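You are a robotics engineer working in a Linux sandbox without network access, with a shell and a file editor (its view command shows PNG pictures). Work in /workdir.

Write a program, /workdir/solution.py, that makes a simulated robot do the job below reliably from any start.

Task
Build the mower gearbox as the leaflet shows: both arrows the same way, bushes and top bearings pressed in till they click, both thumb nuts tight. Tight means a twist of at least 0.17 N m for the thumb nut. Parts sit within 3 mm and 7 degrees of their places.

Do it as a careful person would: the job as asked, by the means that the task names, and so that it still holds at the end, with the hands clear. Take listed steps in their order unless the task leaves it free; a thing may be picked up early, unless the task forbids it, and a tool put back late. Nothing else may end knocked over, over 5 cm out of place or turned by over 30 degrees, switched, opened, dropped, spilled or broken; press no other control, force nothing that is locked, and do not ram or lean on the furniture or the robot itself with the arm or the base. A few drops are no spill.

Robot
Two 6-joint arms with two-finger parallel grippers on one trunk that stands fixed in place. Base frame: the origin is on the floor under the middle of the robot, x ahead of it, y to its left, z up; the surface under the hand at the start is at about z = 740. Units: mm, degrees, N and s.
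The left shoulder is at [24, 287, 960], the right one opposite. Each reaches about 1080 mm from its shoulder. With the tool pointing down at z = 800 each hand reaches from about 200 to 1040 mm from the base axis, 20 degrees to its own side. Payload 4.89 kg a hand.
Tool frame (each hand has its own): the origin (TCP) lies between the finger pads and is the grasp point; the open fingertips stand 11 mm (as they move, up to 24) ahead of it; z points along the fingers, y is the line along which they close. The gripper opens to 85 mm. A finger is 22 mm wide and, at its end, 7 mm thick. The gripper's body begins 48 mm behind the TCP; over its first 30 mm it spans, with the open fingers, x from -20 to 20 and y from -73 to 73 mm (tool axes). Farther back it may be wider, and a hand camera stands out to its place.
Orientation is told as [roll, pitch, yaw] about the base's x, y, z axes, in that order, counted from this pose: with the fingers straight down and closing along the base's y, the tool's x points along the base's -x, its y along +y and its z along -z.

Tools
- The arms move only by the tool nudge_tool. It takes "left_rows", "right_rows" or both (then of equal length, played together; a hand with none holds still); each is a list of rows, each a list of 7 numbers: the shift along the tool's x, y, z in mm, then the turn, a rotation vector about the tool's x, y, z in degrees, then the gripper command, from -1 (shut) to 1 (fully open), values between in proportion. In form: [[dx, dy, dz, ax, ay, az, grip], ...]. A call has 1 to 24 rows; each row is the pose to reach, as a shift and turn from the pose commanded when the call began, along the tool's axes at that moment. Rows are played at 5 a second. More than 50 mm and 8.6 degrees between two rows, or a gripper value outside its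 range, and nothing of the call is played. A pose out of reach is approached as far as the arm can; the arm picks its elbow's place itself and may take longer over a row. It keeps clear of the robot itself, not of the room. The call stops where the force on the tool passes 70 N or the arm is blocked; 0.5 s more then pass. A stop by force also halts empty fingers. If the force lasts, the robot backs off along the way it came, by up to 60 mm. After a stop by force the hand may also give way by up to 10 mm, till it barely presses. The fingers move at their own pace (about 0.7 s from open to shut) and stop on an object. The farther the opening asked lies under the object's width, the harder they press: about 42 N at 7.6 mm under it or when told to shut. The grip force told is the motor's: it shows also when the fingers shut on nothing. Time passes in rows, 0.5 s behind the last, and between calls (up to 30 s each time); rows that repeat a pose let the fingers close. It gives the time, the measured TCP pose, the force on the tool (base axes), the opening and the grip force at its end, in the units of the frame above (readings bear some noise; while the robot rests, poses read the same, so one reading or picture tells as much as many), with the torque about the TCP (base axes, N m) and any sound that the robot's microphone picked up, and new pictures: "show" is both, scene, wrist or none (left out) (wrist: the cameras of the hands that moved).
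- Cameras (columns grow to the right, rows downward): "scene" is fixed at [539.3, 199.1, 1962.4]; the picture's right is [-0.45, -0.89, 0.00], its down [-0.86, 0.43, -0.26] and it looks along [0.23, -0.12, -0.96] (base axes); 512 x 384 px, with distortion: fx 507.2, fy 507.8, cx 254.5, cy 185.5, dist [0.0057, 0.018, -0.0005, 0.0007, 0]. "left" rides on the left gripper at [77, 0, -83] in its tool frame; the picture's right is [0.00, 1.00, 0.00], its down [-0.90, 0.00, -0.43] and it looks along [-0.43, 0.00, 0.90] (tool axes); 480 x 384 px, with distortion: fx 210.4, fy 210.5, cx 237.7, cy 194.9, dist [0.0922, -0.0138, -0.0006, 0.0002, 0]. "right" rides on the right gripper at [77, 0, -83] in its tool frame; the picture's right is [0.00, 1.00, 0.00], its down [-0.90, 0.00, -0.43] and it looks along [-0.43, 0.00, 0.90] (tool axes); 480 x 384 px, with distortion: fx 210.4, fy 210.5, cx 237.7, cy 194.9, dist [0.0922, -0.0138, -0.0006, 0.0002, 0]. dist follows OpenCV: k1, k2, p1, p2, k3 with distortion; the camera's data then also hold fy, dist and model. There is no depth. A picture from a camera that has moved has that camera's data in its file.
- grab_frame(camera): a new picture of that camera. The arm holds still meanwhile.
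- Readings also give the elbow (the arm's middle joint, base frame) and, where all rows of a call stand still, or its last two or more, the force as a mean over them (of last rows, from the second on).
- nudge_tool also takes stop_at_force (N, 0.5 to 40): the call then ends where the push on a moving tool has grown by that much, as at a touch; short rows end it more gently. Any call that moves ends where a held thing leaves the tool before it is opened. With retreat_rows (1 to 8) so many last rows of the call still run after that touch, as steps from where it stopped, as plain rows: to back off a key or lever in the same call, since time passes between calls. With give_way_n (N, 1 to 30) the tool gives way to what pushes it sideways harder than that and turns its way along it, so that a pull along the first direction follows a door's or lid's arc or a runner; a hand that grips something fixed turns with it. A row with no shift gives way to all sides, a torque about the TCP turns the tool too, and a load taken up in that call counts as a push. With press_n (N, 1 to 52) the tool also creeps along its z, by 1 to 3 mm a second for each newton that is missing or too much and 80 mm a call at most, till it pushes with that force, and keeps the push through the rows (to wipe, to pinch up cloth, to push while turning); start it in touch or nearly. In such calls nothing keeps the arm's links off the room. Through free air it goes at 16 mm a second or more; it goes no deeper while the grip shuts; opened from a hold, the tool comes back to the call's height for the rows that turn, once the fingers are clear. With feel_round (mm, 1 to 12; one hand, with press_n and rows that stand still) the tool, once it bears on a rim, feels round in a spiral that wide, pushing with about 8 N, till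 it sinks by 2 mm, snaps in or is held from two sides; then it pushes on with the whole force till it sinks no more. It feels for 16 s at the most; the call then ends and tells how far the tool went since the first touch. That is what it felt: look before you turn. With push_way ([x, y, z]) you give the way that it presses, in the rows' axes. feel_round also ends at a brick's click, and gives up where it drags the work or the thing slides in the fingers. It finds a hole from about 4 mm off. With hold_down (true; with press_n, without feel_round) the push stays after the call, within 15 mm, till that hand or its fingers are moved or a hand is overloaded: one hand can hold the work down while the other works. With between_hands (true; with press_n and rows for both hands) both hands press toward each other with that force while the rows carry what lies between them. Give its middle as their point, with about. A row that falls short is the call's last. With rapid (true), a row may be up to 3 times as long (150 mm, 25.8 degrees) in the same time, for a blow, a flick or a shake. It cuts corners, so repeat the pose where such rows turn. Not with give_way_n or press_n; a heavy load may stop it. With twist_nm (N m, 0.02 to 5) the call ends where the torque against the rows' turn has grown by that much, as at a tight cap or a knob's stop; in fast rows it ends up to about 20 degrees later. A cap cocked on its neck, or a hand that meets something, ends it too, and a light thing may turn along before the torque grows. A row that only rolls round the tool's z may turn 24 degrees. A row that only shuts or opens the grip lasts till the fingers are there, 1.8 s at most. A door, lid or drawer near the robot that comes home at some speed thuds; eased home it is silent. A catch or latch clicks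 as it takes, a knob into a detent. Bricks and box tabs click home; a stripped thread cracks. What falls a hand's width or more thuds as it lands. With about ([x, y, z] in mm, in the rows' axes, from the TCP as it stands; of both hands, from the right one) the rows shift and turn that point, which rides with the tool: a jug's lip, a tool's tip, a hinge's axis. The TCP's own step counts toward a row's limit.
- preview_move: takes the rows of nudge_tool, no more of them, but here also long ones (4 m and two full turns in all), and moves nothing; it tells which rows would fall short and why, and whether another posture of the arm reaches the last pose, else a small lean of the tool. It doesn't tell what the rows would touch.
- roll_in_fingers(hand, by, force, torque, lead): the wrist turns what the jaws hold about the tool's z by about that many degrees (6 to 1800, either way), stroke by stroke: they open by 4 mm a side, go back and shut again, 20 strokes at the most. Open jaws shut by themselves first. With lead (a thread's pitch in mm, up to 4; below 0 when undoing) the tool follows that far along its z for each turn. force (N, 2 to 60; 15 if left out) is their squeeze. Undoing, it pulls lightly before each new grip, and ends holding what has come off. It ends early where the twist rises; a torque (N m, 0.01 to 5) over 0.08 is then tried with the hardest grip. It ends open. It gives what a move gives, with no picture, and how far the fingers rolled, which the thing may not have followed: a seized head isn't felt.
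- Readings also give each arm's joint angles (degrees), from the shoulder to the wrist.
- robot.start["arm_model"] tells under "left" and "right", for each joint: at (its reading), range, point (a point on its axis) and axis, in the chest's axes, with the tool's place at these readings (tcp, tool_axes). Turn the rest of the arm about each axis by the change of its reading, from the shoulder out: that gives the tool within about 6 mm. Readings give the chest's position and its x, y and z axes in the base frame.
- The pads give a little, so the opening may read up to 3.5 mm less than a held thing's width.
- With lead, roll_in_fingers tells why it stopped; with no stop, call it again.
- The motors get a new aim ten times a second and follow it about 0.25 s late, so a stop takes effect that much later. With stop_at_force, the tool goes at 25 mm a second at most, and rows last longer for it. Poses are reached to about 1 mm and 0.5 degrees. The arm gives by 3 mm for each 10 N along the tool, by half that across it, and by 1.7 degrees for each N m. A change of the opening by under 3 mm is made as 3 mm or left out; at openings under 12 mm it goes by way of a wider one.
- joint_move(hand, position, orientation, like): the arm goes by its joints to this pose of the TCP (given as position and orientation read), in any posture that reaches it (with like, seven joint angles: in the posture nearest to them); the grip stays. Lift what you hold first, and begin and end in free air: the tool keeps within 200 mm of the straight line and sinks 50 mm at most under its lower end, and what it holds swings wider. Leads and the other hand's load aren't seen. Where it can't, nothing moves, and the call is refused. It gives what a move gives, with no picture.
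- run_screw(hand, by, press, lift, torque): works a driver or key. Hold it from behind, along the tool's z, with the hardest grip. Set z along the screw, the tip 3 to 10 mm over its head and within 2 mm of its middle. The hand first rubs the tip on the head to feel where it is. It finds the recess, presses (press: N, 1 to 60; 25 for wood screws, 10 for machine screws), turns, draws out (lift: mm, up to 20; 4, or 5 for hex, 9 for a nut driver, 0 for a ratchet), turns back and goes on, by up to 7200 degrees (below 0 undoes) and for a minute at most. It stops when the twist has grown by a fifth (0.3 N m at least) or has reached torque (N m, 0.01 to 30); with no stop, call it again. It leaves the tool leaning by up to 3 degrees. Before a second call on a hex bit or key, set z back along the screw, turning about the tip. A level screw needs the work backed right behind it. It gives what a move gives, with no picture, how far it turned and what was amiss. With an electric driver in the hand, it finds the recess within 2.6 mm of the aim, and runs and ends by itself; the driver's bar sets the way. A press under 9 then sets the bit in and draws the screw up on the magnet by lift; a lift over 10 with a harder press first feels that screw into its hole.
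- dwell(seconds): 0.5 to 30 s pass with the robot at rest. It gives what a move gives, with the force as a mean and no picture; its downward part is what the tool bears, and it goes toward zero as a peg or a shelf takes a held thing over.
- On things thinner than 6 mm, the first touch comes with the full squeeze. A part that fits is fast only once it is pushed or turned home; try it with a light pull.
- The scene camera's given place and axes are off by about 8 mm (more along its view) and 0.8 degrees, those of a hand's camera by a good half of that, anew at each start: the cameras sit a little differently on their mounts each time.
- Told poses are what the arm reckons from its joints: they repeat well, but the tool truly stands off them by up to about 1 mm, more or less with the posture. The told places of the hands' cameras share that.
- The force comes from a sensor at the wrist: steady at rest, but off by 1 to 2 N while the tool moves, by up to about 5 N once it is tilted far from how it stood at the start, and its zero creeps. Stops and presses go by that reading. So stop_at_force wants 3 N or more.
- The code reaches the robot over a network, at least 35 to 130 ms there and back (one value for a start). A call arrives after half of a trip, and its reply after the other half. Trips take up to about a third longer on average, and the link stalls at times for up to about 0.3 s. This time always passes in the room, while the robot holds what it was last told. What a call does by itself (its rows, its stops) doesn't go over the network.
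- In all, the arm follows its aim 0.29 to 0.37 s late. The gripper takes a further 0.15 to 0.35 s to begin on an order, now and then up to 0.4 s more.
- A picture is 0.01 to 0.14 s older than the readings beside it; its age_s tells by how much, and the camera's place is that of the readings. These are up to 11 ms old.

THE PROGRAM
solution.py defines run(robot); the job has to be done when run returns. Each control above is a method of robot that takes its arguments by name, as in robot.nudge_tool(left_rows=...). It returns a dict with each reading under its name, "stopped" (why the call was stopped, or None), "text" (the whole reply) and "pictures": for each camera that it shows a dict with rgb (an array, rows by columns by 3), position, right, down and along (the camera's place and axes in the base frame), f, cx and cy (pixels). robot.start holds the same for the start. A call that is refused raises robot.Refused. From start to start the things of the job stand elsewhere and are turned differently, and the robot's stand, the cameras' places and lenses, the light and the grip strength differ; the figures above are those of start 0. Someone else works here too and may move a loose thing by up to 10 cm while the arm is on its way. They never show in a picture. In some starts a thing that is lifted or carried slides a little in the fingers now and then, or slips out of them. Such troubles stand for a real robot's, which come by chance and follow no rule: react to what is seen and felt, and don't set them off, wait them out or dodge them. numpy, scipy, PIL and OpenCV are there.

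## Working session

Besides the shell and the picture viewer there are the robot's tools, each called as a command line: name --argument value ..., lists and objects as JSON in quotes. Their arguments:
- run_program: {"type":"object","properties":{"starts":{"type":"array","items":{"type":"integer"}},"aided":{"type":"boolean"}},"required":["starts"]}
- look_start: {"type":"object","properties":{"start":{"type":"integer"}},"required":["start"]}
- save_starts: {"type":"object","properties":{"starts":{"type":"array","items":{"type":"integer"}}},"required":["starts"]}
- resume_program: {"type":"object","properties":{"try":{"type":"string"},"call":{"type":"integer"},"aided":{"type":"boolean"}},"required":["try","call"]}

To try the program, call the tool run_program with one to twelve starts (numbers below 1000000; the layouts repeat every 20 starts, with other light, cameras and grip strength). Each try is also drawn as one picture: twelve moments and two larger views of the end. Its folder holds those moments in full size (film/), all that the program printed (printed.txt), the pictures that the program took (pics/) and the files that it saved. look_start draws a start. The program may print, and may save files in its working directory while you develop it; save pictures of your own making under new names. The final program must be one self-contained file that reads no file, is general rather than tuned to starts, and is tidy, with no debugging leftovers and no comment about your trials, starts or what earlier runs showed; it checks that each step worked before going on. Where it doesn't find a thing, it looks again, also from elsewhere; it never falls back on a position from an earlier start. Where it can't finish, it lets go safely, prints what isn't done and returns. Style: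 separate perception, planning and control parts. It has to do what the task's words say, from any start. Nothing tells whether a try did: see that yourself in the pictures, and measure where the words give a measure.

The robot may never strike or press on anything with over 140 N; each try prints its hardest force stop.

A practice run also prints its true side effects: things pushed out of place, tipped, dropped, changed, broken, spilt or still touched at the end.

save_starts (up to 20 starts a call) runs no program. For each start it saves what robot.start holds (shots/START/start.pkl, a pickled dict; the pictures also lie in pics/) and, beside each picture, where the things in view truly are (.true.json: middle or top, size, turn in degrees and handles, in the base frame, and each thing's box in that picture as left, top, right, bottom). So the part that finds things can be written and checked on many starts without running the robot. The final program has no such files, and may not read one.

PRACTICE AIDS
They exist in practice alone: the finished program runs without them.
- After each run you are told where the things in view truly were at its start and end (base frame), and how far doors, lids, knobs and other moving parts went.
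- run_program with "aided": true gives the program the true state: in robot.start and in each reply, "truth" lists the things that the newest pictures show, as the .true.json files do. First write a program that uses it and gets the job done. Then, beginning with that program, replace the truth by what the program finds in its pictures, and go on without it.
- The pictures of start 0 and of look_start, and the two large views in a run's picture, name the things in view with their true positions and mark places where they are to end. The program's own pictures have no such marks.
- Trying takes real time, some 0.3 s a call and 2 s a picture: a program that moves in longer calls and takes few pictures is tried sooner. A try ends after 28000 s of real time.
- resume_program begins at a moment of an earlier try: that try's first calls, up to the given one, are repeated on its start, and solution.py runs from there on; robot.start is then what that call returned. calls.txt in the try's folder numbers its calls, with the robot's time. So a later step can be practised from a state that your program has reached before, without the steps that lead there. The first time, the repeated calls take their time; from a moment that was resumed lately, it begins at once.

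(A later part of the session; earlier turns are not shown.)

```bash
cd /workdir; cat src/40_job.py; cat dev/log.py dev/drop.py dev/per.py dev/b.sh
```

```text
# ----------------------------------------------------------------------------------------------
# The job
# ----------------------------------------------------------------------------------------------

class Job:
    """The leaflet's steps, each tried again where it goes wrong."""

    def __init__(self, robot):
        self.scene = Scene()
        self.crew = Crew(robot, self.scene)
        self.arms = self.crew.arms
        self.scout = Scout(self.crew)
        self.unproven, self.second_looks, self.cover_home = set(), set(), None

    def steps(self):
        def building_in(seats):
            return [(seat.kind.name, partial(self.build_in, seat)) for seat in seats]

        return ([('stock-taking', self.scout.take_stock), ('base', self.place_base)]
                + building_in(BUSH_SEATS + DOWEL_SEATS + SHAFT_SEATS + GEAR_SEATS)
                + [('check of the bushes', self.reseat_bushes), ('cover', self.mount_cover)]
                + building_in(NUT_SEATS + BEARING_SEATS + [PULLEY_SEAT]))

    def attempt(self, name, step):
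        self.scene.felt.clear()
        for _ in range(12):
            try:
                self.free_hands()
                self.scout.settle_doubts()
                return step()
            except Setback as setback:
                print(f'{name}: {setback}')
        raise Unfinished('it went wrong too often')

    def free_hands(self):
        for arm in self.arms:
            if arm.hold and arm.hold.kind is COVER:
                cover, yaw = self.cover_home
                self.crew.set_down(arm, cover.point(BODY_MIDDLE), yaw)
                self.scene.cover = cover
            elif arm.hold:
                self.set_aside(arm, doubt=True)

    def set_aside(self, arm, banned=None, doubt=False):
        """Sets the part in the hand on a free spot. With doubt, it is looked at again before it is used."""
        hold = arm.hold
        takers = self.arms if banned else builders(self.arms, self.scene.base, 20) or self.arms
        place = plan_set_down(arm, self.scene, takers, banned) or plan_set_down(arm, self.scene, self.arms)
        if place is None:
            raise Unfinished(f'there is no room to set the {hold.kind.name} down')
        self.crew.set_down(arm, *place)
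        self.scene.loose.append(Part(hold.kind, *place, hold.lean))
        self.scene.doubted += self.scene.loose[-1:] * doubt

    def take(self, part, grasp):
        scene = self.scene
        if grasp.look:
            self.scout.confirm_part(part, grasp)
            if room_to_descend(grasp.arm.reach, grasp.hold, part.foot, grasp.yaw, scene.obstacles(part)) < 2:
                raise Setback(f'something stands in the way of the {part.kind.name}')
        scene.doubted.append(part)
        self.crew.pick(grasp.arm, grasp.hold, part.foot, grasp.yaw)
        scene.doubted.remove(part)
        scene.loose.remove(part)
        scene.felt.clear()
        self.crew.lift(grasp.arm)

    def shift(self, part, banned=None):
        """Moves a part to a free place in good reach, and turns it towards upright if it has fallen over."""
        kind, obstacles = part.kind, self.scene.obstacles(part)
        if part.tilt:
            grasp = plan_turn(self.arms, part, obstacles)
        else:
            heights = (3.5,) * (kind in RINGS and not kind.cores) + (kind.grip_height,)
            grasp = plan_grasp(self.arms, part, [upright_hold(kind, tilt, height) for tilt in TILTS for height in heights], obstacles)
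        if grasp is None:
            return self.make_room(part)
        self.take(part, grasp)
        grasp.arm.hold = grasp.arm.hold.turned(grasp.turn)
        self.set_aside(grasp.arm, banned, doubt=bool(part.tilt))

    def make_room(self, part):
        """Moves away a neighbour that keeps the fingers from a part."""
        if self.scene.felt:
            return self.scene.felt.clear()
        for other in sorted(self.scene.loose, key=lambda other: apart(other.foot, part.foot)):
            holds = [upright_hold(other.kind, tilt) for tilt in TILTS]
            if other is not part and apart(other.foot, part.foot) < 130 and not other.tilt:
                if grasp := plan_grasp(self.arms, other, holds, self.scene.obstacles(other)):
                    self.take(other, grasp)
                    return self.set_aside(grasp.arm, lambda spots, _: np.linalg.norm(spots - part.foot, axis=1) < 150)
        self.scene.doubted.append(part)
        raise Setback(f'there is no way to take the {part.kind.name}')

    def fetch(self, seat):
        """Takes a part for this seat in such a way that it can be put in. Gives the arm that holds it."""
        kind, scene = seat.kind, self.scene
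        holds = [upright_hold(kind, tilt) for tilt in TILTS if kind in SHAFTS or abs(tilt) <= STEEPEST_MOUNT * (kind is not NUT)]
        for _ in range(6):
            if not any(part.kind is kind for part in scene.loose):
                scene.lose(kind, scene.base.place)
            self.scout.settle_doubts()
            parts = sorted((part for part in scene.loose if part.kind is kind), key=lambda part: not part.tilt)
            grasps = {part: plan_grasp(self.arms, part, holds, scene.obstacles(part), lambda arm, hold: plan_mount(arm.reach, scene, seat, hold))
                      for part in parts if not parts[0].tilt}
            if grasp := cheapest(grasps.values()):
                self.take(next(part for part in parts if grasps[part] is grasp), grasp)
                return grasp.arm
            self.shift(parts[0])
        raise Setback(f'the {kind.name} is not yet ready to be taken')

    def build_in(self, seat):
        if seat not in self.scene.filled:
            self.mount(seat)
        if seat.snaps:
            self.press_home(seat)
        elif seat.kind is NUT:
            self.check_nut(seat)
        elif seat in self.unproven and seat.kind.radius > PRESS_OPENING / 2:
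            self.check_seated(seat)

    def mount(self, seat):
        arm = self.fetch(seat)
        hold, plan = arm.hold, plan_mount(arm.reach, self.scene, seat, arm.hold)
        if plan is None:
            raise Setback(f'there is no way to put the {seat.kind.name} in')
        yaw, look = plan
        self.crew.heard('snap')
        proven = self.crew.insert(arm, seat, self.scout.measure(BASE, arm, look), yaw)
        self.scene.filled.append(seat)
        if seat.kind is NUT:
            proven = self.crew.screw_down(arm)
        self.unproven = self.unproven - {seat} if proven else self.unproven | {seat}
        self.crew.let_go(arm, hold.opening, hold.hover)

    def take_back(self, seat, reason):
        """Gives a part up as built in, so that it is looked for and put in anew."""
        self.scene.filled.remove(seat)
        self.scene.lose(seat.kind, self.scene.in_seat(seat).foot)
        raise Setback(f'the {seat.kind.name} {reason}')

    def bear_on(self, seat):
        """Sets the fingers on a part that is built in. Gives the arm, and how far the part stands over its place."""
        plan = plan_press(sorted(self.arms, key=lambda arm: arm.parked), self.scene, seat)
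        if plan is None:
            self.place_base()
            raise Setback(f'the {seat.kind.name} is out of reach')
        arm, yaw, look = plan
        if arm is not self.scout.measured_by:
            self.scout.measure(BASE, arm, look, 32)
        return arm, self.crew.bear_on(arm, self.scene.base.point(seat.along, 0, seat.height + seat.kind.height), yaw)

    def press_home(self, seat):
        arm, proud = self.bear_on(seat)
        snapped = -2 < proud < 7 and (self.crew.heard('snap') or self.crew.press(arm, (22, 32, 42, 50)))
        self.crew.withdraw(arm)
        if not snapped:
            self.doubt_seat(seat, 'did not click')

    def check_seated(self, seat):
        arm, proud = self.bear_on(seat)
        self.crew.withdraw(arm)
        if abs(proud) > 2:
            self.doubt_seat(seat, 'is not down in its place')

    def doubt_seat(self, seat, reason):
        """Has the gearbox measured again; if that has been done for this part already, the part is taken out."""
        if seat in self.second_looks:
            self.second_looks.remove(seat)
            self.take_back(seat, reason)
        self.second_looks.add(seat)
        self.scout.measured_by = None
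        raise Setback(f'the {seat.kind.name} {reason}')

    def check_nut(self, seat):
        """Feels whether a thumb nut is down on the cover, and turns it on if it is not or did not get tight."""
        arm, proud = self.bear_on(seat)
        self.crew.withdraw(arm)
        if proud < -2:
            self.doubt_seat(seat, 'is not on its stud')
        if proud > 2 or seat in self.unproven:
            hold = upright_hold(NUT, 0)
            self.crew.close_on(arm, hold, self.scene.in_seat(seat).foot + proud * UP, arm.pose.yaw)
            self.unproven = self.unproven - {seat} if self.crew.screw_down(arm) else self.unproven | {seat}
            self.crew.let_go(arm, hold.opening, hold.hover)
            raise Setback('a thumb nut needed more turns')

    def reseat_bushes(self):
        """If a bush was heard to come loose under the gears, presses on their hubs till each is home."""
        if any('pop' in sound for sound in self.crew.sounds):
            for seat in GEAR_SEATS[1:]:
                arm, proud = self.bear_on(seat)
                if -2 < proud < 5:
                    self.crew.press(arm, (22, 32, 42))
                self.crew.withdraw(arm)

    def bring_nearer(self, body, half, alongs, suits):
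        """Slides the base or the cover to a place that suits, or clears the way for that."""
        scene, frame = self.scene, getattr(self.scene, body.name)
        rings = [part for part in scene.loose if part.kind in RINGS]
        studs = [frame.world(STUD_POINTS)] * (body is BASE)
        for shift, blocking in plan_slides(frame, half, suits, scene.obstacles(body, *rings), rings)[:40]:
            others = scene.obstacles(body, *blocking)

            def usable(arm, hold, foot, yaw):
                return all(room_to_descend(arm.reach, hold, foot + share * shift, yaw, others) >= 5 for share in np.linspace(1, 0.1, 10))

            if grasp := plan_body_grasp(self.arms, body, frame, alongs, 40, np.concatenate([others] + studs), usable):
                break
        else:
            return
        for part in blocking:
            self.scout.settle_doubts()
            self.shift(part, lambda spots, radius: swept_gap(spots, frame, half, shift) < radius + 26)
        if not blocking:
            measured = self.scout.measure(body, grasp.arm, grasp.look, grasp.hold.opening)
            if apart(measured.place, frame.place) < 6:
                grasp.yaw += measured.yaw - frame.yaw
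                setattr(scene, body.name, self.crew.slide(measured, grasp, shift))
                self.scout.measure(body, grasp.arm, grasp.look.moved(shift))

    def place_base(self):
        """Brings the base where both arms can work on it upright, or else one of them."""
        for wanted, _ in itertools.product((2, 1), range(6)):
            if len(builders(self.arms, self.scene.base, 22)) >= wanted:
                return
            self.bring_nearer(BASE, BASE_HALF, BODY_MIDDLE + np.arange(-54, 55, 18), lambda base: len(builders(self.arms, base, 30)) >= wanted)
        raise Unfinished('the base cannot be brought within reach')

    def mount_cover(self):
        scene, crew = self.scene, self.crew

        def reaches_seat(arm, hold, cover, yaw):
            pose = hold.pose(scene.base.point(BODY_MIDDLE, 0, DECK_TOP), yaw + scene.base.yaw - cover.yaw)
            return arm.reach.holds(pose) and arm.reach.holds(pose.raised(96))

        def suits(cover):
            hold = upright_hold(COVER, 0)
            return any(arm.reach.holds(hold.pose(cover.point(BODY_MIDDLE, 0, 34), yaw), 30) and reaches_seat(arm, hold, cover, yaw)
                       for arm in self.arms for yaw in (cover.yaw, cover.yaw + 180))

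        if not scene.cover:
            self.scout.search_body(COVER)
        for _ in range(5):
            grasp = plan_body_grasp(self.arms, COVER, scene.cover, [BODY_MIDDLE], 16, scene.obstacles(COVER),
                                    lambda arm, hold, _, yaw: reaches_seat(arm, hold, scene.cover, yaw))
            if grasp:
                break
            self.bring_nearer(COVER, COVER_HALF, BODY_MIDDLE + np.arange(-72, 73, 18), suits)
        else:
            raise Unfinished('the cover cannot be brought within reach')
        arm, hold, turn = grasp.arm, grasp.hold, grasp.yaw - scene.cover.yaw
        look = plan_look(arm.reach, scene.base.point(BODY_MIDDLE, 0, DECK_TOP), scene.base.yaw + turn, hold.tilt,
                         (215, 240, 270), hold.opening, scene.obstacles(), slants=(0, 8, 16, 24))
        on_base = apart(scene.cover.place, scene.base.place) < 6
        base = scene.base if on_base or not look else self.scout.measure(BASE, arm, look[1], hold.opening)
        cover = self.scout.measure(COVER, arm, grasp.look, hold.opening)
        crew.pick(arm, hold, cover.point(BODY_MIDDLE), cover.yaw + turn)
        scene.cover, self.cover_home = None, (cover, cover.yaw + turn)
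        crew.lift(arm)
        if not crew.insert(arm, COVER_SEAT, base, base.yaw + turn):
            arm.rise(96, 6)
            raise Setback('the cover does not go right down')
        scene.covered = True
        crew.let_go(arm, hold.opening, 30)

    def finish(self):
        """Sets down whatever is still held and takes the hands clear."""
        for action in [self.free_hands] * 2 + [partial(self.crew.park, arm) for arm in self.arms]:
            try:
                action()
            except (Setback, Unfinished) as trouble:
                print(f'clearing up: {trouble}')


def run(robot):
    job = Job(robot)
    steps = job.steps()
    for done, (name, step) in enumerate(steps):
        try:
            job.attempt(name, step)
        except Unfinished as reason:
            print(f'Stopped at the {name}: {reason}. Not done: {", ".join(name for name, _ in steps[done:])}.')
            break
    else:
        print('The gearbox is built.')
    job.finish()


import pickle, time, traceback
np.set_printoptions(suppress=True, precision=2, linewidth=200, legacy='1.25')
LOG, NOTES, CLOCK, CALLS, TAG, TRUTH = [], open('notes.txt', 'w'), [0.0], [0], [None], [None]
def note(*a): print(f'[{CALLS[0]} {CLOCK[0]:.0f}]', *a, file=NOTES, flush=True)
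_print = print
def print(*a, **k):
    _print(*a, **k)
    if 'file' not in k: note('PRINT', *a)
def show(p): return p and f'{p.kind.name} {p.foot.round(1)} yaw {p.yaw:.0f} tilt {p.tilt:.0f}'
def _logged(self):
    r = self.robot.grab_frame(camera=self.side); CALLS[0] += 1; TRUTH[0] = r.get('truth')
    v = View(r['pictures'][self.side], self.camera, self.position, self.axes, self.width)
    LOG.append(dict(call=CALLS[0], side=self.side, pic={**r['pictures'][self.side], 'rgb': cv2.imencode('.png', np.asarray(r['pictures'][self.side]['rgb']))[1]}, truth=r.get('truth'), position=self.position, axes=self.axes, width=self.width, error=self.camera.error, wood=self.camera.wood,
                    hold=self.hold and (self.hold.kind.name, self.hold.middle, self.hold.tilt), step=STEP[0], tag=TAG[0]))
    if self.hold and r.get('truth'):
        t = [t for t in r['truth'] if self.hold.kind.name in t['name']]
        if t:
            t = min(t, key=lambda t: np.linalg.norm(np.array(t['centre']) - self.held_foot))
            off = (np.array(t['centre']) - self.held_foot - self.hold.kind.height / 2 * UP) @ attitude(self.pose.yaw)
            if np.linalg.norm(off) < 20: note('   truth in hand', t['name'], off, 'tilt', t['tilt'], 'SLID' * bool(np.linalg.norm(off) > 2.2 or t['tilt'] > 2))
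    return v
Arm.look = _logged
STEP = ['']
_call = Arm.call
def _called(self, control, **kw):
    f = getattr(self.robot, control)
    class R:
        Refused = self.robot.Refused
    def g(**kw):
        r = f(**kw); CALLS[0] += 1; CLOCK[0] = r['clock']; self.reply = r
        heard = re.findall(r'heard: (.*)', r['text'])
        if heard or (r['stopped'] and 'as was asked' not in r['stopped']) or 'feel_round' in kw or control != 'nudge_tool':
            note('   !!', self.side, control, r[self.side + '_position'], r[self.side + '_wrist_force'], r[self.side + '_grip_width'], heard, (r['stopped'] or '').replace('; the commanded pose is now the measured one', '')[:130], re.findall(r'fingers rolled.*', r['text']))
        return r
    real, self.robot = self.robot, R
    setattr(R, control, g)
    try: _call(self, control, **kw)
    finally: self.robot = real
Arm.call = _called
def traced(owner, name, tell):
    f = owner[name] if isinstance(owner, dict) else getattr(owner, name)
    def g(*a, **k):
        r = f(*a, **k)
        try: note(*tell(r, *a, **k))
        except Exception as e: note('trace fail', name, e)
        return r
    if isinstance(owner, dict): owner[name] = g
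    else: setattr(owner, name, g)
def truth_near(kind, p):
    t = [t for t in TRUTH[0] or [] if kind.name in t['name']]
    t = t and min(t, key=lambda t: apart(t['centre'], p))
    return t and (t['centre'], t['tilt'])
traced(globals(), 'locate_part', lambda r, v, kind, guess, *a: ('  locate', kind.name, r, 'moved', r is not None and r - guess))
traced(globals(), 'find_strays', lambda r, v, kind, last, g: ('  strays', kind.name, len(v), 'last', last, [(show(s.part), round(s.agreement, 2), round(s.score, 1)) for s in r[:3]]))
traced(globals(), 'examine', lambda r, v, guess, g: ('  examined', len(v), show(r), 'truth', truth_near(guess.kind, guess.foot)))
_lb = locate_body
def locate_body(views, o, guess, spread=4.0, swing=2.0, heights=(0.0,)):
    r = _lb(views, o, guess, spread, swing, heights)
    if len(heights) == 1 and STEP[0] != 'stock-taking': note('  body', r[0].place, round(r[0].yaw, 2), 'moved', r[0].place - guess.place, round(r[0].yaw - guess.yaw, 2), round(r[1].share, 2), r[1].count)
    return r
traced(globals(), 'calibrate', lambda r, views, g: ('calibrated', r, views[0].camera.error))
traced(Crew, 'pick', lambda r, c, arm, hold, foot, yaw: ('  picked', arm.side, hold.kind.name, 'yaw', round(yaw), 'tilt', hold.tilt, 'lean', round(hold.lean), 'w', arm.width, arm.force, 'tips', round(arm.hold.tips, 1)))
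traced(Crew, 'lower', lambda r, c, arm, place, yaw, end, *a: ('  lowered', round(r, 1), 'end', round(end, 1), 'yaw', round(yaw), 'F', arm.force, 'w', arm.width))
traced(Crew, 'bear_on', lambda r, c, arm, *a: ('  bears', round(r, 2), 'F', arm.force, 'w', arm.width))
traced(Crew, 'press', lambda r, c, arm, *a: ('  pressed', r, round(arm.tips_z - BENCH_Z, 2), 'F', arm.force, 'w', arm.width))
traced(Crew, 'slide', lambda r, c, frame, grasp, shift: ('  slid', grasp.arm.side, shift, 'along', grasp.along, 'tilt', grasp.hold.tilt, r))
traced(Crew, 'set_down', lambda r, c, arm, spot, yaw: ('  set down', spot, round(yaw), round(arm.pose.tilt)))
traced(Scout, 'add_missing', lambda r, s, views: ('  noted', len(views), 'missing', [k.name for k in s.scene.missing()], 'cover', s.scene.cover, 'rack', s.scene.rack, 'leaflet', s.scene.leaflet, [(p.kind.name, p.foot[:2].round().tolist()) for p in s.scene.loose]))
def save_state(self, name=None):
    sc = self.scene; fr = lambda f: f and (f.place, f.yaw)
    state = dict(scene=dict(base=fr(sc.base), cover=fr(sc.cover), rack=fr(sc.rack), leaflet=sc.leaflet, covered=sc.covered),
                 loose=[(p.kind.name, p.foot, p.yaw, p.tilt) for p in sc.loose], filled=len(sc.filled), step=STEP[0], call=CALLS[0],
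                 arms=[(a.camera.error, a.camera.wood, a.opening, a.parked) for a in self.arms])
    STATES.append(state)
STATES = []
_attempt = Job.attempt
def _attempted(self, name, step):
    STEP[0] = name; note('STEP', name, 'cpu', round(time.process_time())); JOB[0] = self
    save_state(self)
    if STOP_AT and name == STOP_AT: raise Unfinished('dev stop')
    return _attempt(self, name, step)
Job.attempt = _attempted
_sp = Scout.search_part
def _searched(self, part):
    save_state(JOB[0]); STATES[-1]['search'] = (part.kind.name, part.foot, self.scene.loose.index(part))
    return _sp(self, part)
Scout.search_part = _searched
JOB = [None]
STOP_AT = None
MAIN = [run]
def run(robot):
    try: MAIN[0](robot)
    except Exception: print(traceback.format_exc()[-900:])
    finally:
        print('clock', CLOCK[0], 'cpu', round(time.process_time()))
        pickle.dump(LOG, open('log.pkl', 'wb')); pickle.dump(STATES, open('states.pkl', 'wb'))

def gather(robot):
    job = Job(robot); scene, crew, scout = job.scene, job.crew, job.scout
    job.attempt('stock-taking', scout.take_stock)
    rng = np.random.default_rng(int(abs(robot.start['left_position'][0]) * 10 + abs(scene.base.place[1])))
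    parts = list(scene.loose); rng.shuffle(parts)
    for n, part in enumerate(parts):
        kind = part.kind; STEP[0] = f'drop {kind.name}'; TAG[0] = None
        try:
            mode = rng.choice(['up', 'tilt', 'tilt'])
            holds = [upright_hold(kind, t) for t in ((30, 20, 0, -19, -28) if mode == 'tilt' else TILTS)]
            grasp = plan_grasp(job.arms, part, holds, scene.obstacles(part))
            if not grasp: continue
            job.take(part, grasp); arm = grasp.arm
            if mode == 'tilt':
                arm.hold = arm.hold.turned(arm.hold.tilt + rng.uniform(35, 52) if arm.hold.tilt >= 0 else arm.hold.tilt - 36)
            place = plan_set_down(arm, scene, job.arms)
            if not place: arm.hold = grasp.hold; job.set_aside(arm); continue
            spot, yaw = place
            h = rng.uniform(34, 150) if mode == 'up' else rng.uniform(25, 70)
            if rng.random() < 0.12 and arm.reach.holds(arm.hold.pose(scene.base.point(0, 0, 120), yaw)):
                spot, h = scene.base.point(rng.uniform(-60, 60), rng.uniform(-15, 15)), 110
            crew.go(arm, arm.hold.pose(spot + h * UP, yaw)); lean = arm.hold.lean
            arm.hold = None; arm.set_opening(60); arm.rise(10); robot.dwell(seconds=2); CALLS[0] += 1
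            stray = Part(kind, spot.copy()); scene.loose.append(stray)
            save_state(job); STATES[-1]['search'] = (kind.name, spot, len(scene.loose) - 1)
            TAG[0] = (n, kind.name, 'wide'); first = len(LOG)
            scout.views_round(spot + 20 * UP)
            ts = [t for e in LOG[first:] for t in e['truth'] or [] if kind.name in t['name'] and all(apart(t['centre'], p.foot) > 7 for p in scene.loose if p is not stray and p.kind is kind)]
            if not ts:
                note('DROP', kind.name, mode, round(lean), round(h), 'not seen'); scene.loose.remove(stray); continue
            t = min(ts[::-1], key=lambda t: apart(t['centre'], spot))
            note('DROP', kind.name, mode, 'lean', round(lean), 'h', round(h), 'went', round(apart(t['centre'], spot)), t)
            stray.foot, stray.tilt = np.r_[t['centre'][:2], max(740, t['centre'][2] - kind.depth(t['tilt']))], t['tilt']
            STATES[-1]['truth'] = t; STATES[-1]['n'] = n
            TAG[0] = (n, kind.name, 'close')
            if t['centre'][2] > 700: scout.views_round(np.array(t['centre']), close=True)
            if kind in SHAFTS and t['tilt'] > 20: scene.felt += [stray.foot + d + 12 * UP for d in level_grid(40, 20)]; stray.tilt = 0; scene.loose.remove(stray); scene.loose.append(Part(DOWEL, stray.foot))
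        except (Setback, Unfinished) as e:
            note('trouble', e)
            scene.doubted.clear()
            for arm in job.arms:
                if arm.hold: crew.let_go(arm, 60, 20)
    job.finish()
MAIN[0] = gather
import glob,pickle,time,json,sys
src=''.join(open(f).read() for f in sorted(glob.glob('/workdir/src/*.py')))
exec(compile(src,'/workdir/tmp/all.py','exec')); open('/workdir/tmp/all.py','w').write(src)
np.set_printoptions(suppress=True, precision=2, linewidth=200)
def load(run):
    L=pickle.load(open(f'/workdir/runs/{run}/log.pkl','rb')); cams={'left':Camera(),'right':Camera()}; out=[]
    for t,c,r,last in L:
        if c=='scene': continue
        R=Rotation.from_euler('xyz',last[c+'_orientation'],degrees=True).as_matrix()@TOOL_DOWN
        v=View(r['pictures'][c],cams[c],np.array(last[c+'_position']),R,last[c+'_grip_width']); v.tag=t; v.side=c; v.truth=r.get('truth'); out.append(v)
    return out,cams
def draw(v,outlines,f=2,box=None,mask=False):
    im=v.rgb[:,:,::-1].copy()
    if mask: im[v.clear<.5]=im[v.clear<.5]*0.6+np.array([100,0,0])
    im=cv2.resize(im,None,fx=f,fy=f,interpolation=cv2.INTER_CUBIC)
    for o in outlines:
        for u in v.project(o.points): cv2.circle(im,tuple(np.round((u+.5)*f*16-8).astype(int).tolist()),12,(0,255,0),-1,cv2.LINE_AA,4)
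    if box is not None:
        c,r=box; c=v.project(np.array(c,float)); im=cv2.getRectSubPix(im,(int(2*r*f),int(2*r*f)),tuple((c*f).tolist()))
    return im
def sheet(ims,n,path='/workdir/tmp/a.png'):
    ims=list(ims); ims+=[ims[0]*0]*(-len(ims)%n); cv2.imwrite(path,np.vstack([np.hstack(ims[i:i+n]) for i in range(0,len(ims),n)]))
STARTS='21 22 23 24 25 26 29 30 32 33 36 39'.split()
def loadcal(s):
    vs,cams=load('020_start'+str(s)); c=pickle.load(open(f'/workdir/tmp/cal/{s}.pkl','rb'))
    for h in cams: cams[h].error,cams[h].wood=c[h][:2]
    for v in vs: v.mount(v.camera.error)
    th={}
    for v in vs:
        for t in (v.truth or []): th[(t['name'],tuple(t['centre']))]=t
    for f in glob.glob(f'/workdir/shots/{int(s)%20}/pics/*.true.json'):
        for t in json.load(open(f))['things']: th[(t['name'],tuple(t['centre']))]=t
    return vs,cams,Frame(c['left'][2],c['left'][3]),list(th.values())
def load2(run):
    L=pickle.load(open(f'/workdir/runs/{run}/log.pkl','rb')); cams={'left':Camera(),'right':Camera()}; out=[]
    for e in L:
        c=cams[e['side']]; c.error,c.wood=e['error'],e['wood']
    for e in L:
        pic=dict(e['pic']); pic['rgb']=cv2.imdecode(pic['rgb'],1)
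        v=View(pic,cams[e['side']],e['position'],e['axes'],e['width'])
        for k in ('call','side','truth','step','hold'): setattr(v,k,e[k])
        v.tag=e.get('tag'); out.append(v)
    return out,cams
#!/bin/bash
# b.sh [dev file or ''] [python line] : solution = src + dev/log.py + file + line
cd /workdir; cat src/*.py dev/log.py $1 > solution.py; echo "$2" >> solution.py; python3 -m py_compile solution.py
```

```bash
cd /workdir; dev/b.sh '' ''; tail -3 solution.py; cat runs/022_start*/notes.txt | grep DROP | cut -c1-220 | head -130
```

```text
        print('clock', CLOCK[0], 'cpu', round(time.process_time()))
        pickle.dump(LOG, open('log.pkl', 'wb')); pickle.dump(STATES, open('states.pkl', 'wb'))

[110 191] DROP large gear tilt lean -81 h 39 went 39 {'name': 'large gear', 'centre': [755.0, 388.0, 752.0], 'size': [59.0, 60.0, 23.0], 'yaw': 63.0, 'tilt': 0, 'foot_top_z': [740.0, 763.0]}
[131 228] DROP thumb nut tilt -81 42 not seen
[149 257] DROP top bearing tilt lean -73 h 27 went 34 {'name': 'top bearing', 'centre': [690.0, -278.0, 748.0], 'size': [25.0, 24.0, 16.0], 'yaw': -57.0, 'tilt': 180, 'foot_top_z': [740.0, 756.0]}
[174 306] DROP dowel up lean 0 h 107 went 17 {'name': 'hollow dowel', 'centre': [868.0, 113.0, 746.0], 'size': [12.0, 12.0, 22.0], 'yaw': -88.0, 'tilt': 90, 'foot_top_z': [739.0, 753.0]}
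[199 354] DROP top bearing up 0 105 not seen
[217 384] DROP small gear up lean 0 h 49 went 6 {'name': 'small gear', 'centre': [814.0, 180.0, 750.0], 'size': [34.0, 34.0, 20.0], 'yaw': 173.0, 'tilt': 0, 'foot_top_z': [740.0, 760.0]}
[235 415] DROP spacer up lean 0 h 39 went 36 {'name': 'gear spacer', 'centre': [933.0, 321.0, 746.0], 'size': [18.0, 17.0, 12.0], 'yaw': -172.0, 'tilt': 180, 'foot_top_z': [740.0, 752.0]}
[260 460] DROP top bearing tilt -68 52 not seen
[278 491] DROP pulley up lean 0 h 111 went 4 {'name': 'belt pulley', 'centre': [865.0, -234.0, 751.0], 'size': [50.0, 50.0, 23.0], 'yaw': -11.0, 'tilt': 0, 'foot_top_z': [740.0, 763.0]}
[296 523] DROP dowel tilt lean -76 h 62 went 23 {'name': 'hollow dowel', 'centre': [739.0, -204.0, 746.0], 'size': [12.0, 12.0, 22.0], 'yaw': 77.0, 'tilt': 90, 'foot_top_z': [739.0, 754.0]}
[320 568] DROP thumb nut tilt -71 57 not seen
[339 606] DROP short shaft up lean 0 h 131 went 0 {'name': 'short shaft', 'centre': [861.0, 342.0, 777.0], 'size': [10.0, 10.0, 74.0], 'yaw': -51.0, 'tilt': 0, 'foot_top_z': [740.0, 814.0]}
[357 636] DROP double gear up lean 0 h 110 went 2 {'name': 'double gear', 'centre': [777.0, 272.0, 756.0], 'size': [60.0, 59.0, 32.0], 'yaw': -14.0, 'tilt': 0, 'foot_top_z': [740.0, 772.0]}
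[375 666] DROP bush tilt lean -69 h 32 went 47 {'name': 'bronze bush', 'centre': [764.0, 180.0, 749.0], 'size': [22.0, 21.0, 18.0], 'yaw': -132.0, 'tilt': 70, 'foot_top_z': [736.0, 762.0]}
[393 697] DROP long shaft tilt lean -66 h 36 went 28 {'name': 'long shaft', 'centre': [886.0, 422.0, 745.0], 'size': [10.0, 10.0, 94.0], 'yaw': -179.0, 'tilt': 90, 'foot_top_z': [738.0, 752.0]}
[417 742] DROP bush tilt lean -80 h 49 went 43 {'name': 'bronze bush', 'centre': [839.0, 515.0, 749.0], 'size': [22.0, 21.0, 18.0], 'yaw': -15.0, 'tilt': 180, 'foot_top_z': [740.0, 758.0]}
[441 788] DROP bush tilt lean -76 h 67 went 38 {'name': 'bronze bush', 'centre': [705.0, 522.0, 749.0], 'size': [22.0, 21.0, 18.0], 'yaw': -22.0, 'tilt': 180, 'foot_top_z': [740.0, 758.0]}
[110 186] DROP dowel tilt lean -76 h 44 went 19 {'name': 'hollow dowel', 'centre': [899.0, 415.0, 746.0], 'size': [12.0, 12.0, 22.0], 'yaw': 161.0, 'tilt': 90, 'foot_top_z': [739.0, 753.0]}
[135 232] DROP bush up lean 0 h 149 went 27 {'name': 'bronze bush', 'centre': [899.0, -84.0, 750.0], 'size': [22.0, 21.0, 18.0], 'yaw': -119.0, 'tilt': 90, 'foot_top_z': [740.0, 761.0]}
[165 284] DROP spacer up lean 0 h 114 went 17 {'name': 'gear spacer', 'centre': [808.0, 375.0, 749.0], 'size': [18.0, 17.0, 12.0], 'yaw': 22.0, 'tilt': 90, 'foot_top_z': [736.0, 761.0]}
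[183 316] DROP short shaft tilt lean -77 h 51 went 50 {'name': 'short shaft', 'centre': [747.0, 401.0, 745.0], 'size': [10.0, 10.0, 74.0], 'yaw': 159.0, 'tilt': 90, 'foot_top_z': [738.0, 752.0]}
[215 368] DROP bush up lean 0 h 100 went 12 {'name': 'bronze bush', 'centre': [670.0, 110.0, 749.0], 'size': [22.0, 21.0, 18.0], 'yaw': -22.0, 'tilt': 70, 'foot_top_z': [733.0, 765.0]}
[233 399] DROP top bearing tilt lean -70 h 56 went 49 {'name': 'top bearing', 'centre': [738.0, -238.0, 751.0], 'size': [25.0, 24.0, 16.0], 'yaw': -37.0, 'tilt': 63, 'foot_top_z': [733.0, 768.0]}
[252 435] DROP top bearing tilt -68 49 not seen
[271 471] DROP bush up lean 0 h 110 went 1 {'name': 'bronze bush', 'centre': [777.0, 8.0, 767.0], 'size': [22.0, 21.0, 18.0], 'yaw': -139.0, 'tilt': 0, 'foot_top_z': [758.0, 776.0]}
[289 502] DROP dowel tilt lean -69 h 110 went 194 {'name': 'hollow dowel', 'centre': [673.0, -182.0, 746.0], 'size': [12.0, 12.0, 22.0], 'yaw': 83.0, 'tilt': 90, 'foot_top_z': [740.0, 752.0]}
[316 549] DROP short shaft tilt lean -68 h 110 went 76 {'name': 'short shaft', 'centre': [699.0, 95.0, 745.0], 'size': [10.0, 10.0, 74.0], 'yaw': -86.0, 'tilt': 90, 'foot_top_z': [739.0, 751.0]}
[340 592] DROP long shaft tilt lean -78 h 41 went 14 {'name': 'long shaft', 'centre': [827.0, 464.0, 745.0], 'size': [10.0, 10.0, 94.0], 'yaw': -177.0, 'tilt': 90, 'foot_top_z': [738.0, 752.0]}
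[364 635] DROP top bearing tilt -82 56 not seen
[382 667] DROP small gear tilt lean -81 h 49 went 14 {'name': 'small gear', 'centre': [717.0, 280.0, 750.0], 'size': [34.0, 34.0, 20.0], 'yaw': 153.0, 'tilt': 0, 'foot_top_z': [740.0, 760.0]}
[401 701] DROP pulley tilt lean -73 h 45 went 9 {'name': 'belt pulley', 'centre': [709.0, -501.0, 751.0], 'size': [50.0, 50.0, 23.0], 'yaw': 13.0, 'tilt': 0, 'foot_top_z': [740.0, 763.0]}
[419 731] DROP thumb nut up 0 85 not seen
[109 177] DROP small gear tilt lean -80 h 27 went 23 {'name': 'small gear', 'centre': [733.0, 73.0, 750.0], 'size': [34.0, 34.0, 20.0], 'yaw': -63.0, 'tilt': 0, 'foot_top_z': [740.0, 760.0]}
[128 212] DROP short shaft tilt lean -72 h 67 went 56 {'name': 'short shaft', 'centre': [781.0, 74.0, 745.0], 'size': [10.0, 10.0, 74.0], 'yaw': -13.0, 'tilt': 90, 'foot_top_z': [740.0, 750.0]}
[152 255] DROP double gear tilt lean -76 h 48 went 172 {'name': 'double gear', 'centre': [765.0, 156.0, 756.0], 'size': [60.0, 59.0, 32.0], 'yaw': -99.0, 'tilt': 0, 'foot_top_z': [740.0, 772.0]}
[171 290] DROP top bearing tilt -67 67 not seen
[189 321] DROP thumb nut tilt -70 65 not seen
[207 351] DROP pulley tilt lean -69 h 31 went 11 {'name': 'belt pulley', 'centre': [720.0, -389.0, 751.0], 'size': [50.0, 50.0, 23.0], 'yaw': 43.0, 'tilt': 0, 'foot_top_z': [740.0, 763.0]}
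[225 384] DROP top bearing up lean 0 h 48 went 53 {'name': 'top bearing', 'centre': [762.0, -263.0, 748.0], 'size': [25.0, 24.0, 16.0], 'yaw': 9.0, 'tilt': 0, 'foot_top_z': [740.0, 756.0]}
[250 429] DROP dowel tilt lean -70 h 52 went 13 {'name': 'hollow dowel', 'centre': [875.0, 310.0, 746.0], 'size': [12.0, 12.0, 22.0], 'yaw': -52.0, 'tilt': 90, 'foot_top_z': [738.0, 754.0]}
[274 471] DROP short shaft tilt lean -77 h 30 went 19 {'name': 'short shaft', 'centre': [771.0, 265.0, 745.0], 'size': [10.0, 10.0, 74.0], 'yaw': 146.0, 'tilt': 90, 'foot_top_z': [740.0, 750.0]}
[298 515] DROP large gear tilt lean -73 h 57 went 12 {'name': 'large gear', 'centre': [859.0, 402.0, 752.0], 'size': [59.0, 60.0, 23.0], 'yaw': -177.0, 'tilt': 0, 'foot_top_z': [740.0, 763.0]}
[316 545] DROP spacer tilt lean -68 h 67 went 25 {'name': 'gear spacer', 'centre': [737.0, 423.0, 749.0], 'size': [18.0, 17.0, 12.0], 'yaw': -1.0, 'tilt': 90, 'foot_top_z': [737.0, 760.0]}
[334 574] DROP bush up lean 0 h 139 went 1 {'name': 'bronze bush', 'centre': [669.0, 355.0, 749.0], 'size': [22.0, 21.0, 18.0], 'yaw': -46.0, 'tilt': 0, 'foot_top_z': [740.0, 758.0]}
[356 614] DROP dowel tilt lean -71 h 34 went 12 {'name': 'hollow dowel', 'centre': [729.0, -81.0, 746.0], 'size': [12.0, 12.0, 22.0], 'yaw': 68.0, 'tilt': 90, 'foot_top_z': [739.0, 754.0]}
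[381 660] DROP bush tilt lean -66 h 54 went 54 {'name': 'bronze bush', 'centre': [798.0, 372.0, 749.0], 'size': [22.0, 21.0, 18.0], 'yaw': -40.0, 'tilt': 70, 'foot_top_z': [733.0, 765.0]}
[399 691] DROP long shaft tilt lean -77 h 40 went 13 {'name': 'long shaft', 'centre': [792.0, 487.0, 745.0], 'size': [10.0, 10.0, 94.0], 'yaw': -15.0, 'tilt': 90, 'foot_top_z': [738.0, 752.0]}
[423 734] DROP top bearing tilt -72 60 not seen
[441 764] DROP bush tilt lean -80 h 27 went 48 {'name': 'bronze bush', 'centre': [675.0, -197.0, 749.0], 'size': [22.0, 21.0, 18.0], 'yaw': -47.0, 'tilt': 70, 'foot_top_z': [733.0, 765.0]}
[109 178] DROP thumb nut tilt -74 38 not seen
[128 213] DROP large gear tilt lean -75 h 34 went 26 {'name': 'large gear', 'centre': [721.0, 392.0, 752.0], 'size': [59.0, 60.0, 23.0], 'yaw': -106.0, 'tilt': 0, 'foot_top_z': [740.0, 763.0]}
[146 245] DROP short shaft tilt lean -68 h 38 went 51 {'name': 'short shaft', 'centre': [772.0, 185.0, 745.0], 'size': [10.0, 10.0, 74.0], 'yaw': -21.0, 'tilt': 90, 'foot_top_z': [739.0, 751.0]}
[170 288] DROP dowel tilt lean -72 h 69 went 16 {'name': 'hollow dowel', 'centre': [723.0, 45.0, 746.0], 'size': [12.0, 12.0, 22.0], 'yaw': 17.0, 'tilt': 90, 'foot_top_z': [738.0, 754.0]}
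[194 330] DROP dowel tilt lean -74 h 60 went 18 {'name': 'hollow dowel', 'centre': [869.0, 418.0, 746.0], 'size': [12.0, 12.0, 22.0], 'yaw': -27.0, 'tilt': 90, 'foot_top_z': [739.0, 753.0]}
[218 371] DROP top bearing tilt -70 37 not seen
[236 399] DROP bush tilt lean -67 h 56 went 39 {'name': 'bronze bush', 'centre': [742.0, 96.0, 749.0], 'size': [22.0, 21.0, 18.0], 'yaw': -67.0, 'tilt': 180, 'foot_top_z': [740.0, 758.0]}
[260 441] DROP small gear tilt lean -76 h 46 went 30 {'name': 'small gear', 'centre': [819.0, 462.0, 750.0], 'size': [34.0, 34.0, 20.0], 'yaw': 54.0, 'tilt': 0, 'foot_top_z': [740.0, 760.0]}
[286 485] DROP pulley tilt lean -69 h 33 went 15 {'name': 'belt pulley', 'centre': [704.0, 517.0, 751.0], 'size': [50.0, 50.0, 23.0], 'yaw': 1.0, 'tilt': 0, 'foot_top_z': [740.0, 763.0]}
[304 517] DROP double gear tilt lean -78 h 110 went 16 {'name': 'double gear', 'centre': [847.0, -44.0, 774.0], 'size': [60.0, 59.0, 32.0], 'yaw': -35.0, 'tilt': 0, 'foot_top_z': [758.0, 790.0]}
[322 548] DROP bush tilt lean -77 h 42 went 3 {'name': 'bronze bush', 'centre': [717.0, -45.0, 749.0], 'size': [22.0, 21.0, 18.0], 'yaw': 69.0, 'tilt': 0, 'foot_top_z': [740.0, 758.0]}
[340 580] DROP spacer tilt lean -74 h 52 went 85 {'name': 'gear spacer', 'centre': [886.0, 258.0, 746.0], 'size': [18.0, 17.0, 12.0], 'yaw': -59.0, 'tilt': 180, 'foot_top_z': [740.0, 752.0]}
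[364 622] DROP bush tilt lean -65 h 45 went 34 {'name': 'bronze bush', 'centre': [828.0, 238.0, 749.0], 'size': [22.0, 21.0, 18.0], 'yaw': -81.0, 'tilt': 70, 'foot_top_z': [732.0, 766.0]}
[382 653] DROP short shaft tilt lean -68 h 53 went 64 {'name': 'short shaft', 'centre': [891.0, 386.0, 745.0], 'size': [10.0, 10.0, 74.0], 'yaw': -28.0, 'tilt': 90, 'foot_top_z': [738.0, 752.0]}
[407 696] DROP top bearing up lean 0 h 36 went 1 {'name': 'top bearing', 'centre': [728.0, -366.0, 748.0], 'size': [25.0, 24.0, 16.0], 'yaw': -65.0, 'tilt': 0, 'foot_top_z': [740.0, 756.0]}
[432 742] DROP long shaft tilt lean -74 h 35 went 8 {'name': 'long shaft', 'centre': [840.0, 325.0, 745.0], 'size': [10.0, 10.0, 94.0], 'yaw': -27.0, 'tilt': 90, 'foot_top_z': [739.0, 751.0]}
[457 787] DROP thumb nut up 0 57 not seen
[110 183] DROP long shaft tilt lean -76 h 53 went 26 {'name': 'long shaft', 'centre': [826.0, 401.0, 745.0], 'size': [10.0, 10.0, 94.0], 'yaw': -23.0, 'tilt': 90, 'foot_top_z': [738.0, 752.0]}
[134 223] DROP dowel tilt lean -75 h 33 went 11 {'name': 'hollow dowel', 'centre': [774.0, 444.0, 746.0], 'size': [12.0, 12.0, 22.0], 'yaw': -119.0, 'tilt': 90, 'foot_top_z': [739.0, 753.0]}
[158 267] DROP bush up lean 0 h 110 went 1 {'name': 'bronze bush', 'centre': [818.0, 2.0, 767.0], 'size': [22.0, 21.0, 18.0], 'yaw': -170.0, 'tilt': 0, 'foot_top_z': [758.0, 776.0]}
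[177 301] DROP top bearing tilt lean -67 h 68 went 76 {'name': 'top bearing', 'centre': [837.0, -221.0, 748.0], 'size': [25.0, 24.0, 16.0], 'yaw': 161.0, 'tilt': 0, 'foot_top_z': [740.0, 756.0]}
[201 344] DROP pulley tilt lean -78 h 38 went 23 {'name': 'belt pulley', 'centre': [708.0, -171.0, 751.0], 'size': [50.0, 50.0, 23.0], 'yaw': -120.0, 'tilt': 0, 'foot_top_z': [740.0, 763.0]}
[219 375] DROP thumb nut tilt -66 35 not seen
[238 408] DROP large gear tilt lean -78 h 57 went 54 {'name': 'large gear', 'centre': [879.0, 540.0, 752.0], 'size': [59.0, 60.0, 23.0], 'yaw': 84.0, 'tilt': 0, 'foot_top_z': [740.0, 763.0]}
[256 439] DROP short shaft tilt lean -68 h 35 went 38 {'name': 'short shaft', 'centre': [752.0, 282.0, 745.0], 'size': [10.0, 10.0, 74.0], 'yaw': 167.0, 'tilt': 90, 'foot_top_z': [739.0, 751.0]}
[280 480] DROP top bearing up lean 0 h 66 went 1 {'name': 'top bearing', 'centre': [730.0, 5.0, 748.0], 'size': [25.0, 24.0, 16.0], 'yaw': -161.0, 'tilt': 0, 'foot_top_z': [740.0, 756.0]}
[304 522] DROP double gear up lean 0 h 64 went 0 {'name': 'double gear', 'centre': [669.0, 450.0, 756.0], 'size': [60.0, 59.0, 32.0], 'yaw': 87.0, 'tilt': 0, 'foot_top_z': [740.0, 772.0]}
[322 554] DROP thumb nut tilt -77 49 not seen
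[340 583] DROP bush tilt lean -72 h 40 went 1 {'name': 'bronze bush', 'centre': [742.0, 523.0, 749.0], 'size': [22.0, 21.0, 18.0], 'yaw': -172.0, 'tilt': 0, 'foot_top_z': [740.0, 758.0]}
[358 616] DROP dowel tilt lean -74 h 60 went 15 {'name': 'hollow dowel', 'centre': [743.0, -243.0, 746.0], 'size': [12.0, 12.0, 22.0], 'yaw': -5.0, 'tilt': 90, 'foot_top_z': [738.0, 754.0]}
[385 680] DROP short shaft tilt lean -72 h 48 went 87 {'name': 'short shaft', 'centre': [827.0, -247.0, 745.0], 'size': [10.0, 10.0, 74.0], 'yaw': -17.0, 'tilt': 90, 'foot_top_z': [740.0, 750.0]}
[411 738] DROP spacer tilt lean -77 h 66 went 69 {'name': 'gear spacer', 'centre': [788.0, -386.0, 746.0], 'size': [18.0, 17.0, 12.0], 'yaw': 178.0, 'tilt': 0, 'foot_top_z': [740.0, 752.0]}
[435 779] DROP top bearing up lean 0 h 130 went 56 {'name': 'top bearing', 'centre': [693.0, -229.0, 751.0], 'size': [25.0, 24.0, 16.0], 'yaw': 72.0, 'tilt': 63, 'foot_top_z': [733.0, 768.0]}
[454 812] DROP small gear up lean 0 h 143 went 2 {'name': 'small gear', 'centre': [704.0, 340.0, 750.0], 'size': [34.0, 34.0, 20.0], 'yaw': 178.0, 'tilt': 0, 'foot_top_z': [740.0, 760.0]}
[472 841] DROP bush up lean 0 h 40 went 0 {'name': 'bronze bush', 'centre': [657.0, 222.0, 749.0], 'size': [22.0, 21.0, 18.0], 'yaw': -121.0, 'tilt': 0, 'foot_top_z': [740.0, 758.0]}
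[109 176] DROP top bearing up lean 0 h 126 went 84 {'name': 'top bearing', 'centre': [901.0, -11.0, 748.0], 'size': [25.0, 24.0, 16.0], 'yaw': 38.0, 'tilt': 180, 'foot_top_z': [740.0, 756.0]}
[133 218] DROP thumb nut up 0 110 not seen
[151 250] DROP top bearing up lean 0 h 110 went 1 {'name': 'top bearing', 'centre': [830.0, -167.0, 766.0], 'size': [25.0, 24.0, 16.0], 'yaw': -178.0, 'tilt': 0, 'foot_top_z': [758.0, 774.0]}
[176 296] DROP bush up lean 0 h 115 went 12 {'name': 'bronze bush', 'centre': [722.0, 343.0, 749.0], 'size': [22.0, 21.0, 18.0], 'yaw': -117.0, 'tilt': 70, 'foot_top_z': [733.0, 765.0]}
[194 328] DROP dowel tilt lean -75 h 34 went 12 {'name': 'hollow dowel', 'centre': [753.0, -284.0, 746.0], 'size': [12.0, 12.0, 22.0], 'yaw': -84.0, 'tilt': 90, 'foot_top_z': [739.0, 753.0]}
[219 377] DROP spacer up lean 0 h 110 went 27 {'name': 'gear spacer', 'centre': [875.0, -153.0, 764.0], 'size': [18.0, 17.0, 12.0], 'yaw': 44.0, 'tilt': 180, 'foot_top_z': [758.0, 770.0]}
[243 420] DROP top bearing tilt -72 59 not seen
[262 455] DROP large gear up lean 0 h 145 went 2 {'name': 'large gear', 'centre': [899.0, 198.0, 752.0], 'size': [59.0, 60.0, 23.0], 'yaw': -79.0, 'tilt': 0, 'foot_top_z': [740.0, 763.0]}
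[283 490] DROP short shaft tilt lean -81 h 55 went 36 {'name': 'short shaft', 'centre': [731.0, 66.0, 745.0], 'size': [10.0, 10.0, 74.0], 'yaw': 6.0, 'tilt': 90, 'foot_top_z': [738.0, 752.0]}
[307 531] DROP small gear tilt lean -81 h 31 went 25 {'name': 'small gear', 'centre': [745.0, 131.0, 750.0], 'size': [34.0, 34.0, 20.0], 'yaw': -109.0, 'tilt': 0, 'foot_top_z': [740.0, 760.0]}
[325 561] DROP long shaft tilt lean -77 h 52 went 23 {'name': 'long shaft', 'centre': [789.0, 242.0, 745.0], 'size': [10.0, 10.0, 94.0], 'yaw': -37.0, 'tilt': 90, 'foot_top_z': [738.0, 752.0]}
[349 601] DROP bush up lean 0 h 101 went 31 {'name': 'bronze bush', 'centre': [861.0, 181.0, 753.0], 'size': [22.0, 21.0, 18.0], 'yaw': -143.0, 'tilt': 149, 'foot_top_z': [738.0, 768.0]}
[368 633] DROP pulley up lean 0 h 41 went 0 {'name': 'belt pulley', 'centre': [693.0, -330.0, 751.0], 'size': [50.0, 50.0, 23.0], 'yaw': -80.0, 'tilt': 0, 'foot_top_z': [740.0, 763.0]}
[386 662] DROP thumb nut tilt -73 32 not seen
[404 694] DROP dowel tilt lean -77 h 49 went 14 {'name': 'hollow dowel', 'centre': [809.0, -343.0, 746.0], 'size': [12.0, 12.0, 22.0], 'yaw': 146.0, 'tilt': 90, 'foot_top_z': [739.0, 753.0]}
[429 743] DROP short shaft tilt lean -73 h 30 went 23 {'name': 'short shaft', 'centre': [842.0, 260.0, 745.0], 'size': [10.0, 10.0, 74.0], 'yaw': 165.0, 'tilt': 90, 'foot_top_z': [739.0, 751.0]}
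[453 782] DROP double gear tilt lean -72 h 110 went 20 {'name': 'double gear', 'centre': [795.0, -176.0, 774.0], 'size': [60.0, 59.0, 32.0], 'yaw': -76.0, 'tilt': 0, 'foot_top_z': [758.0, 790.0]}
```

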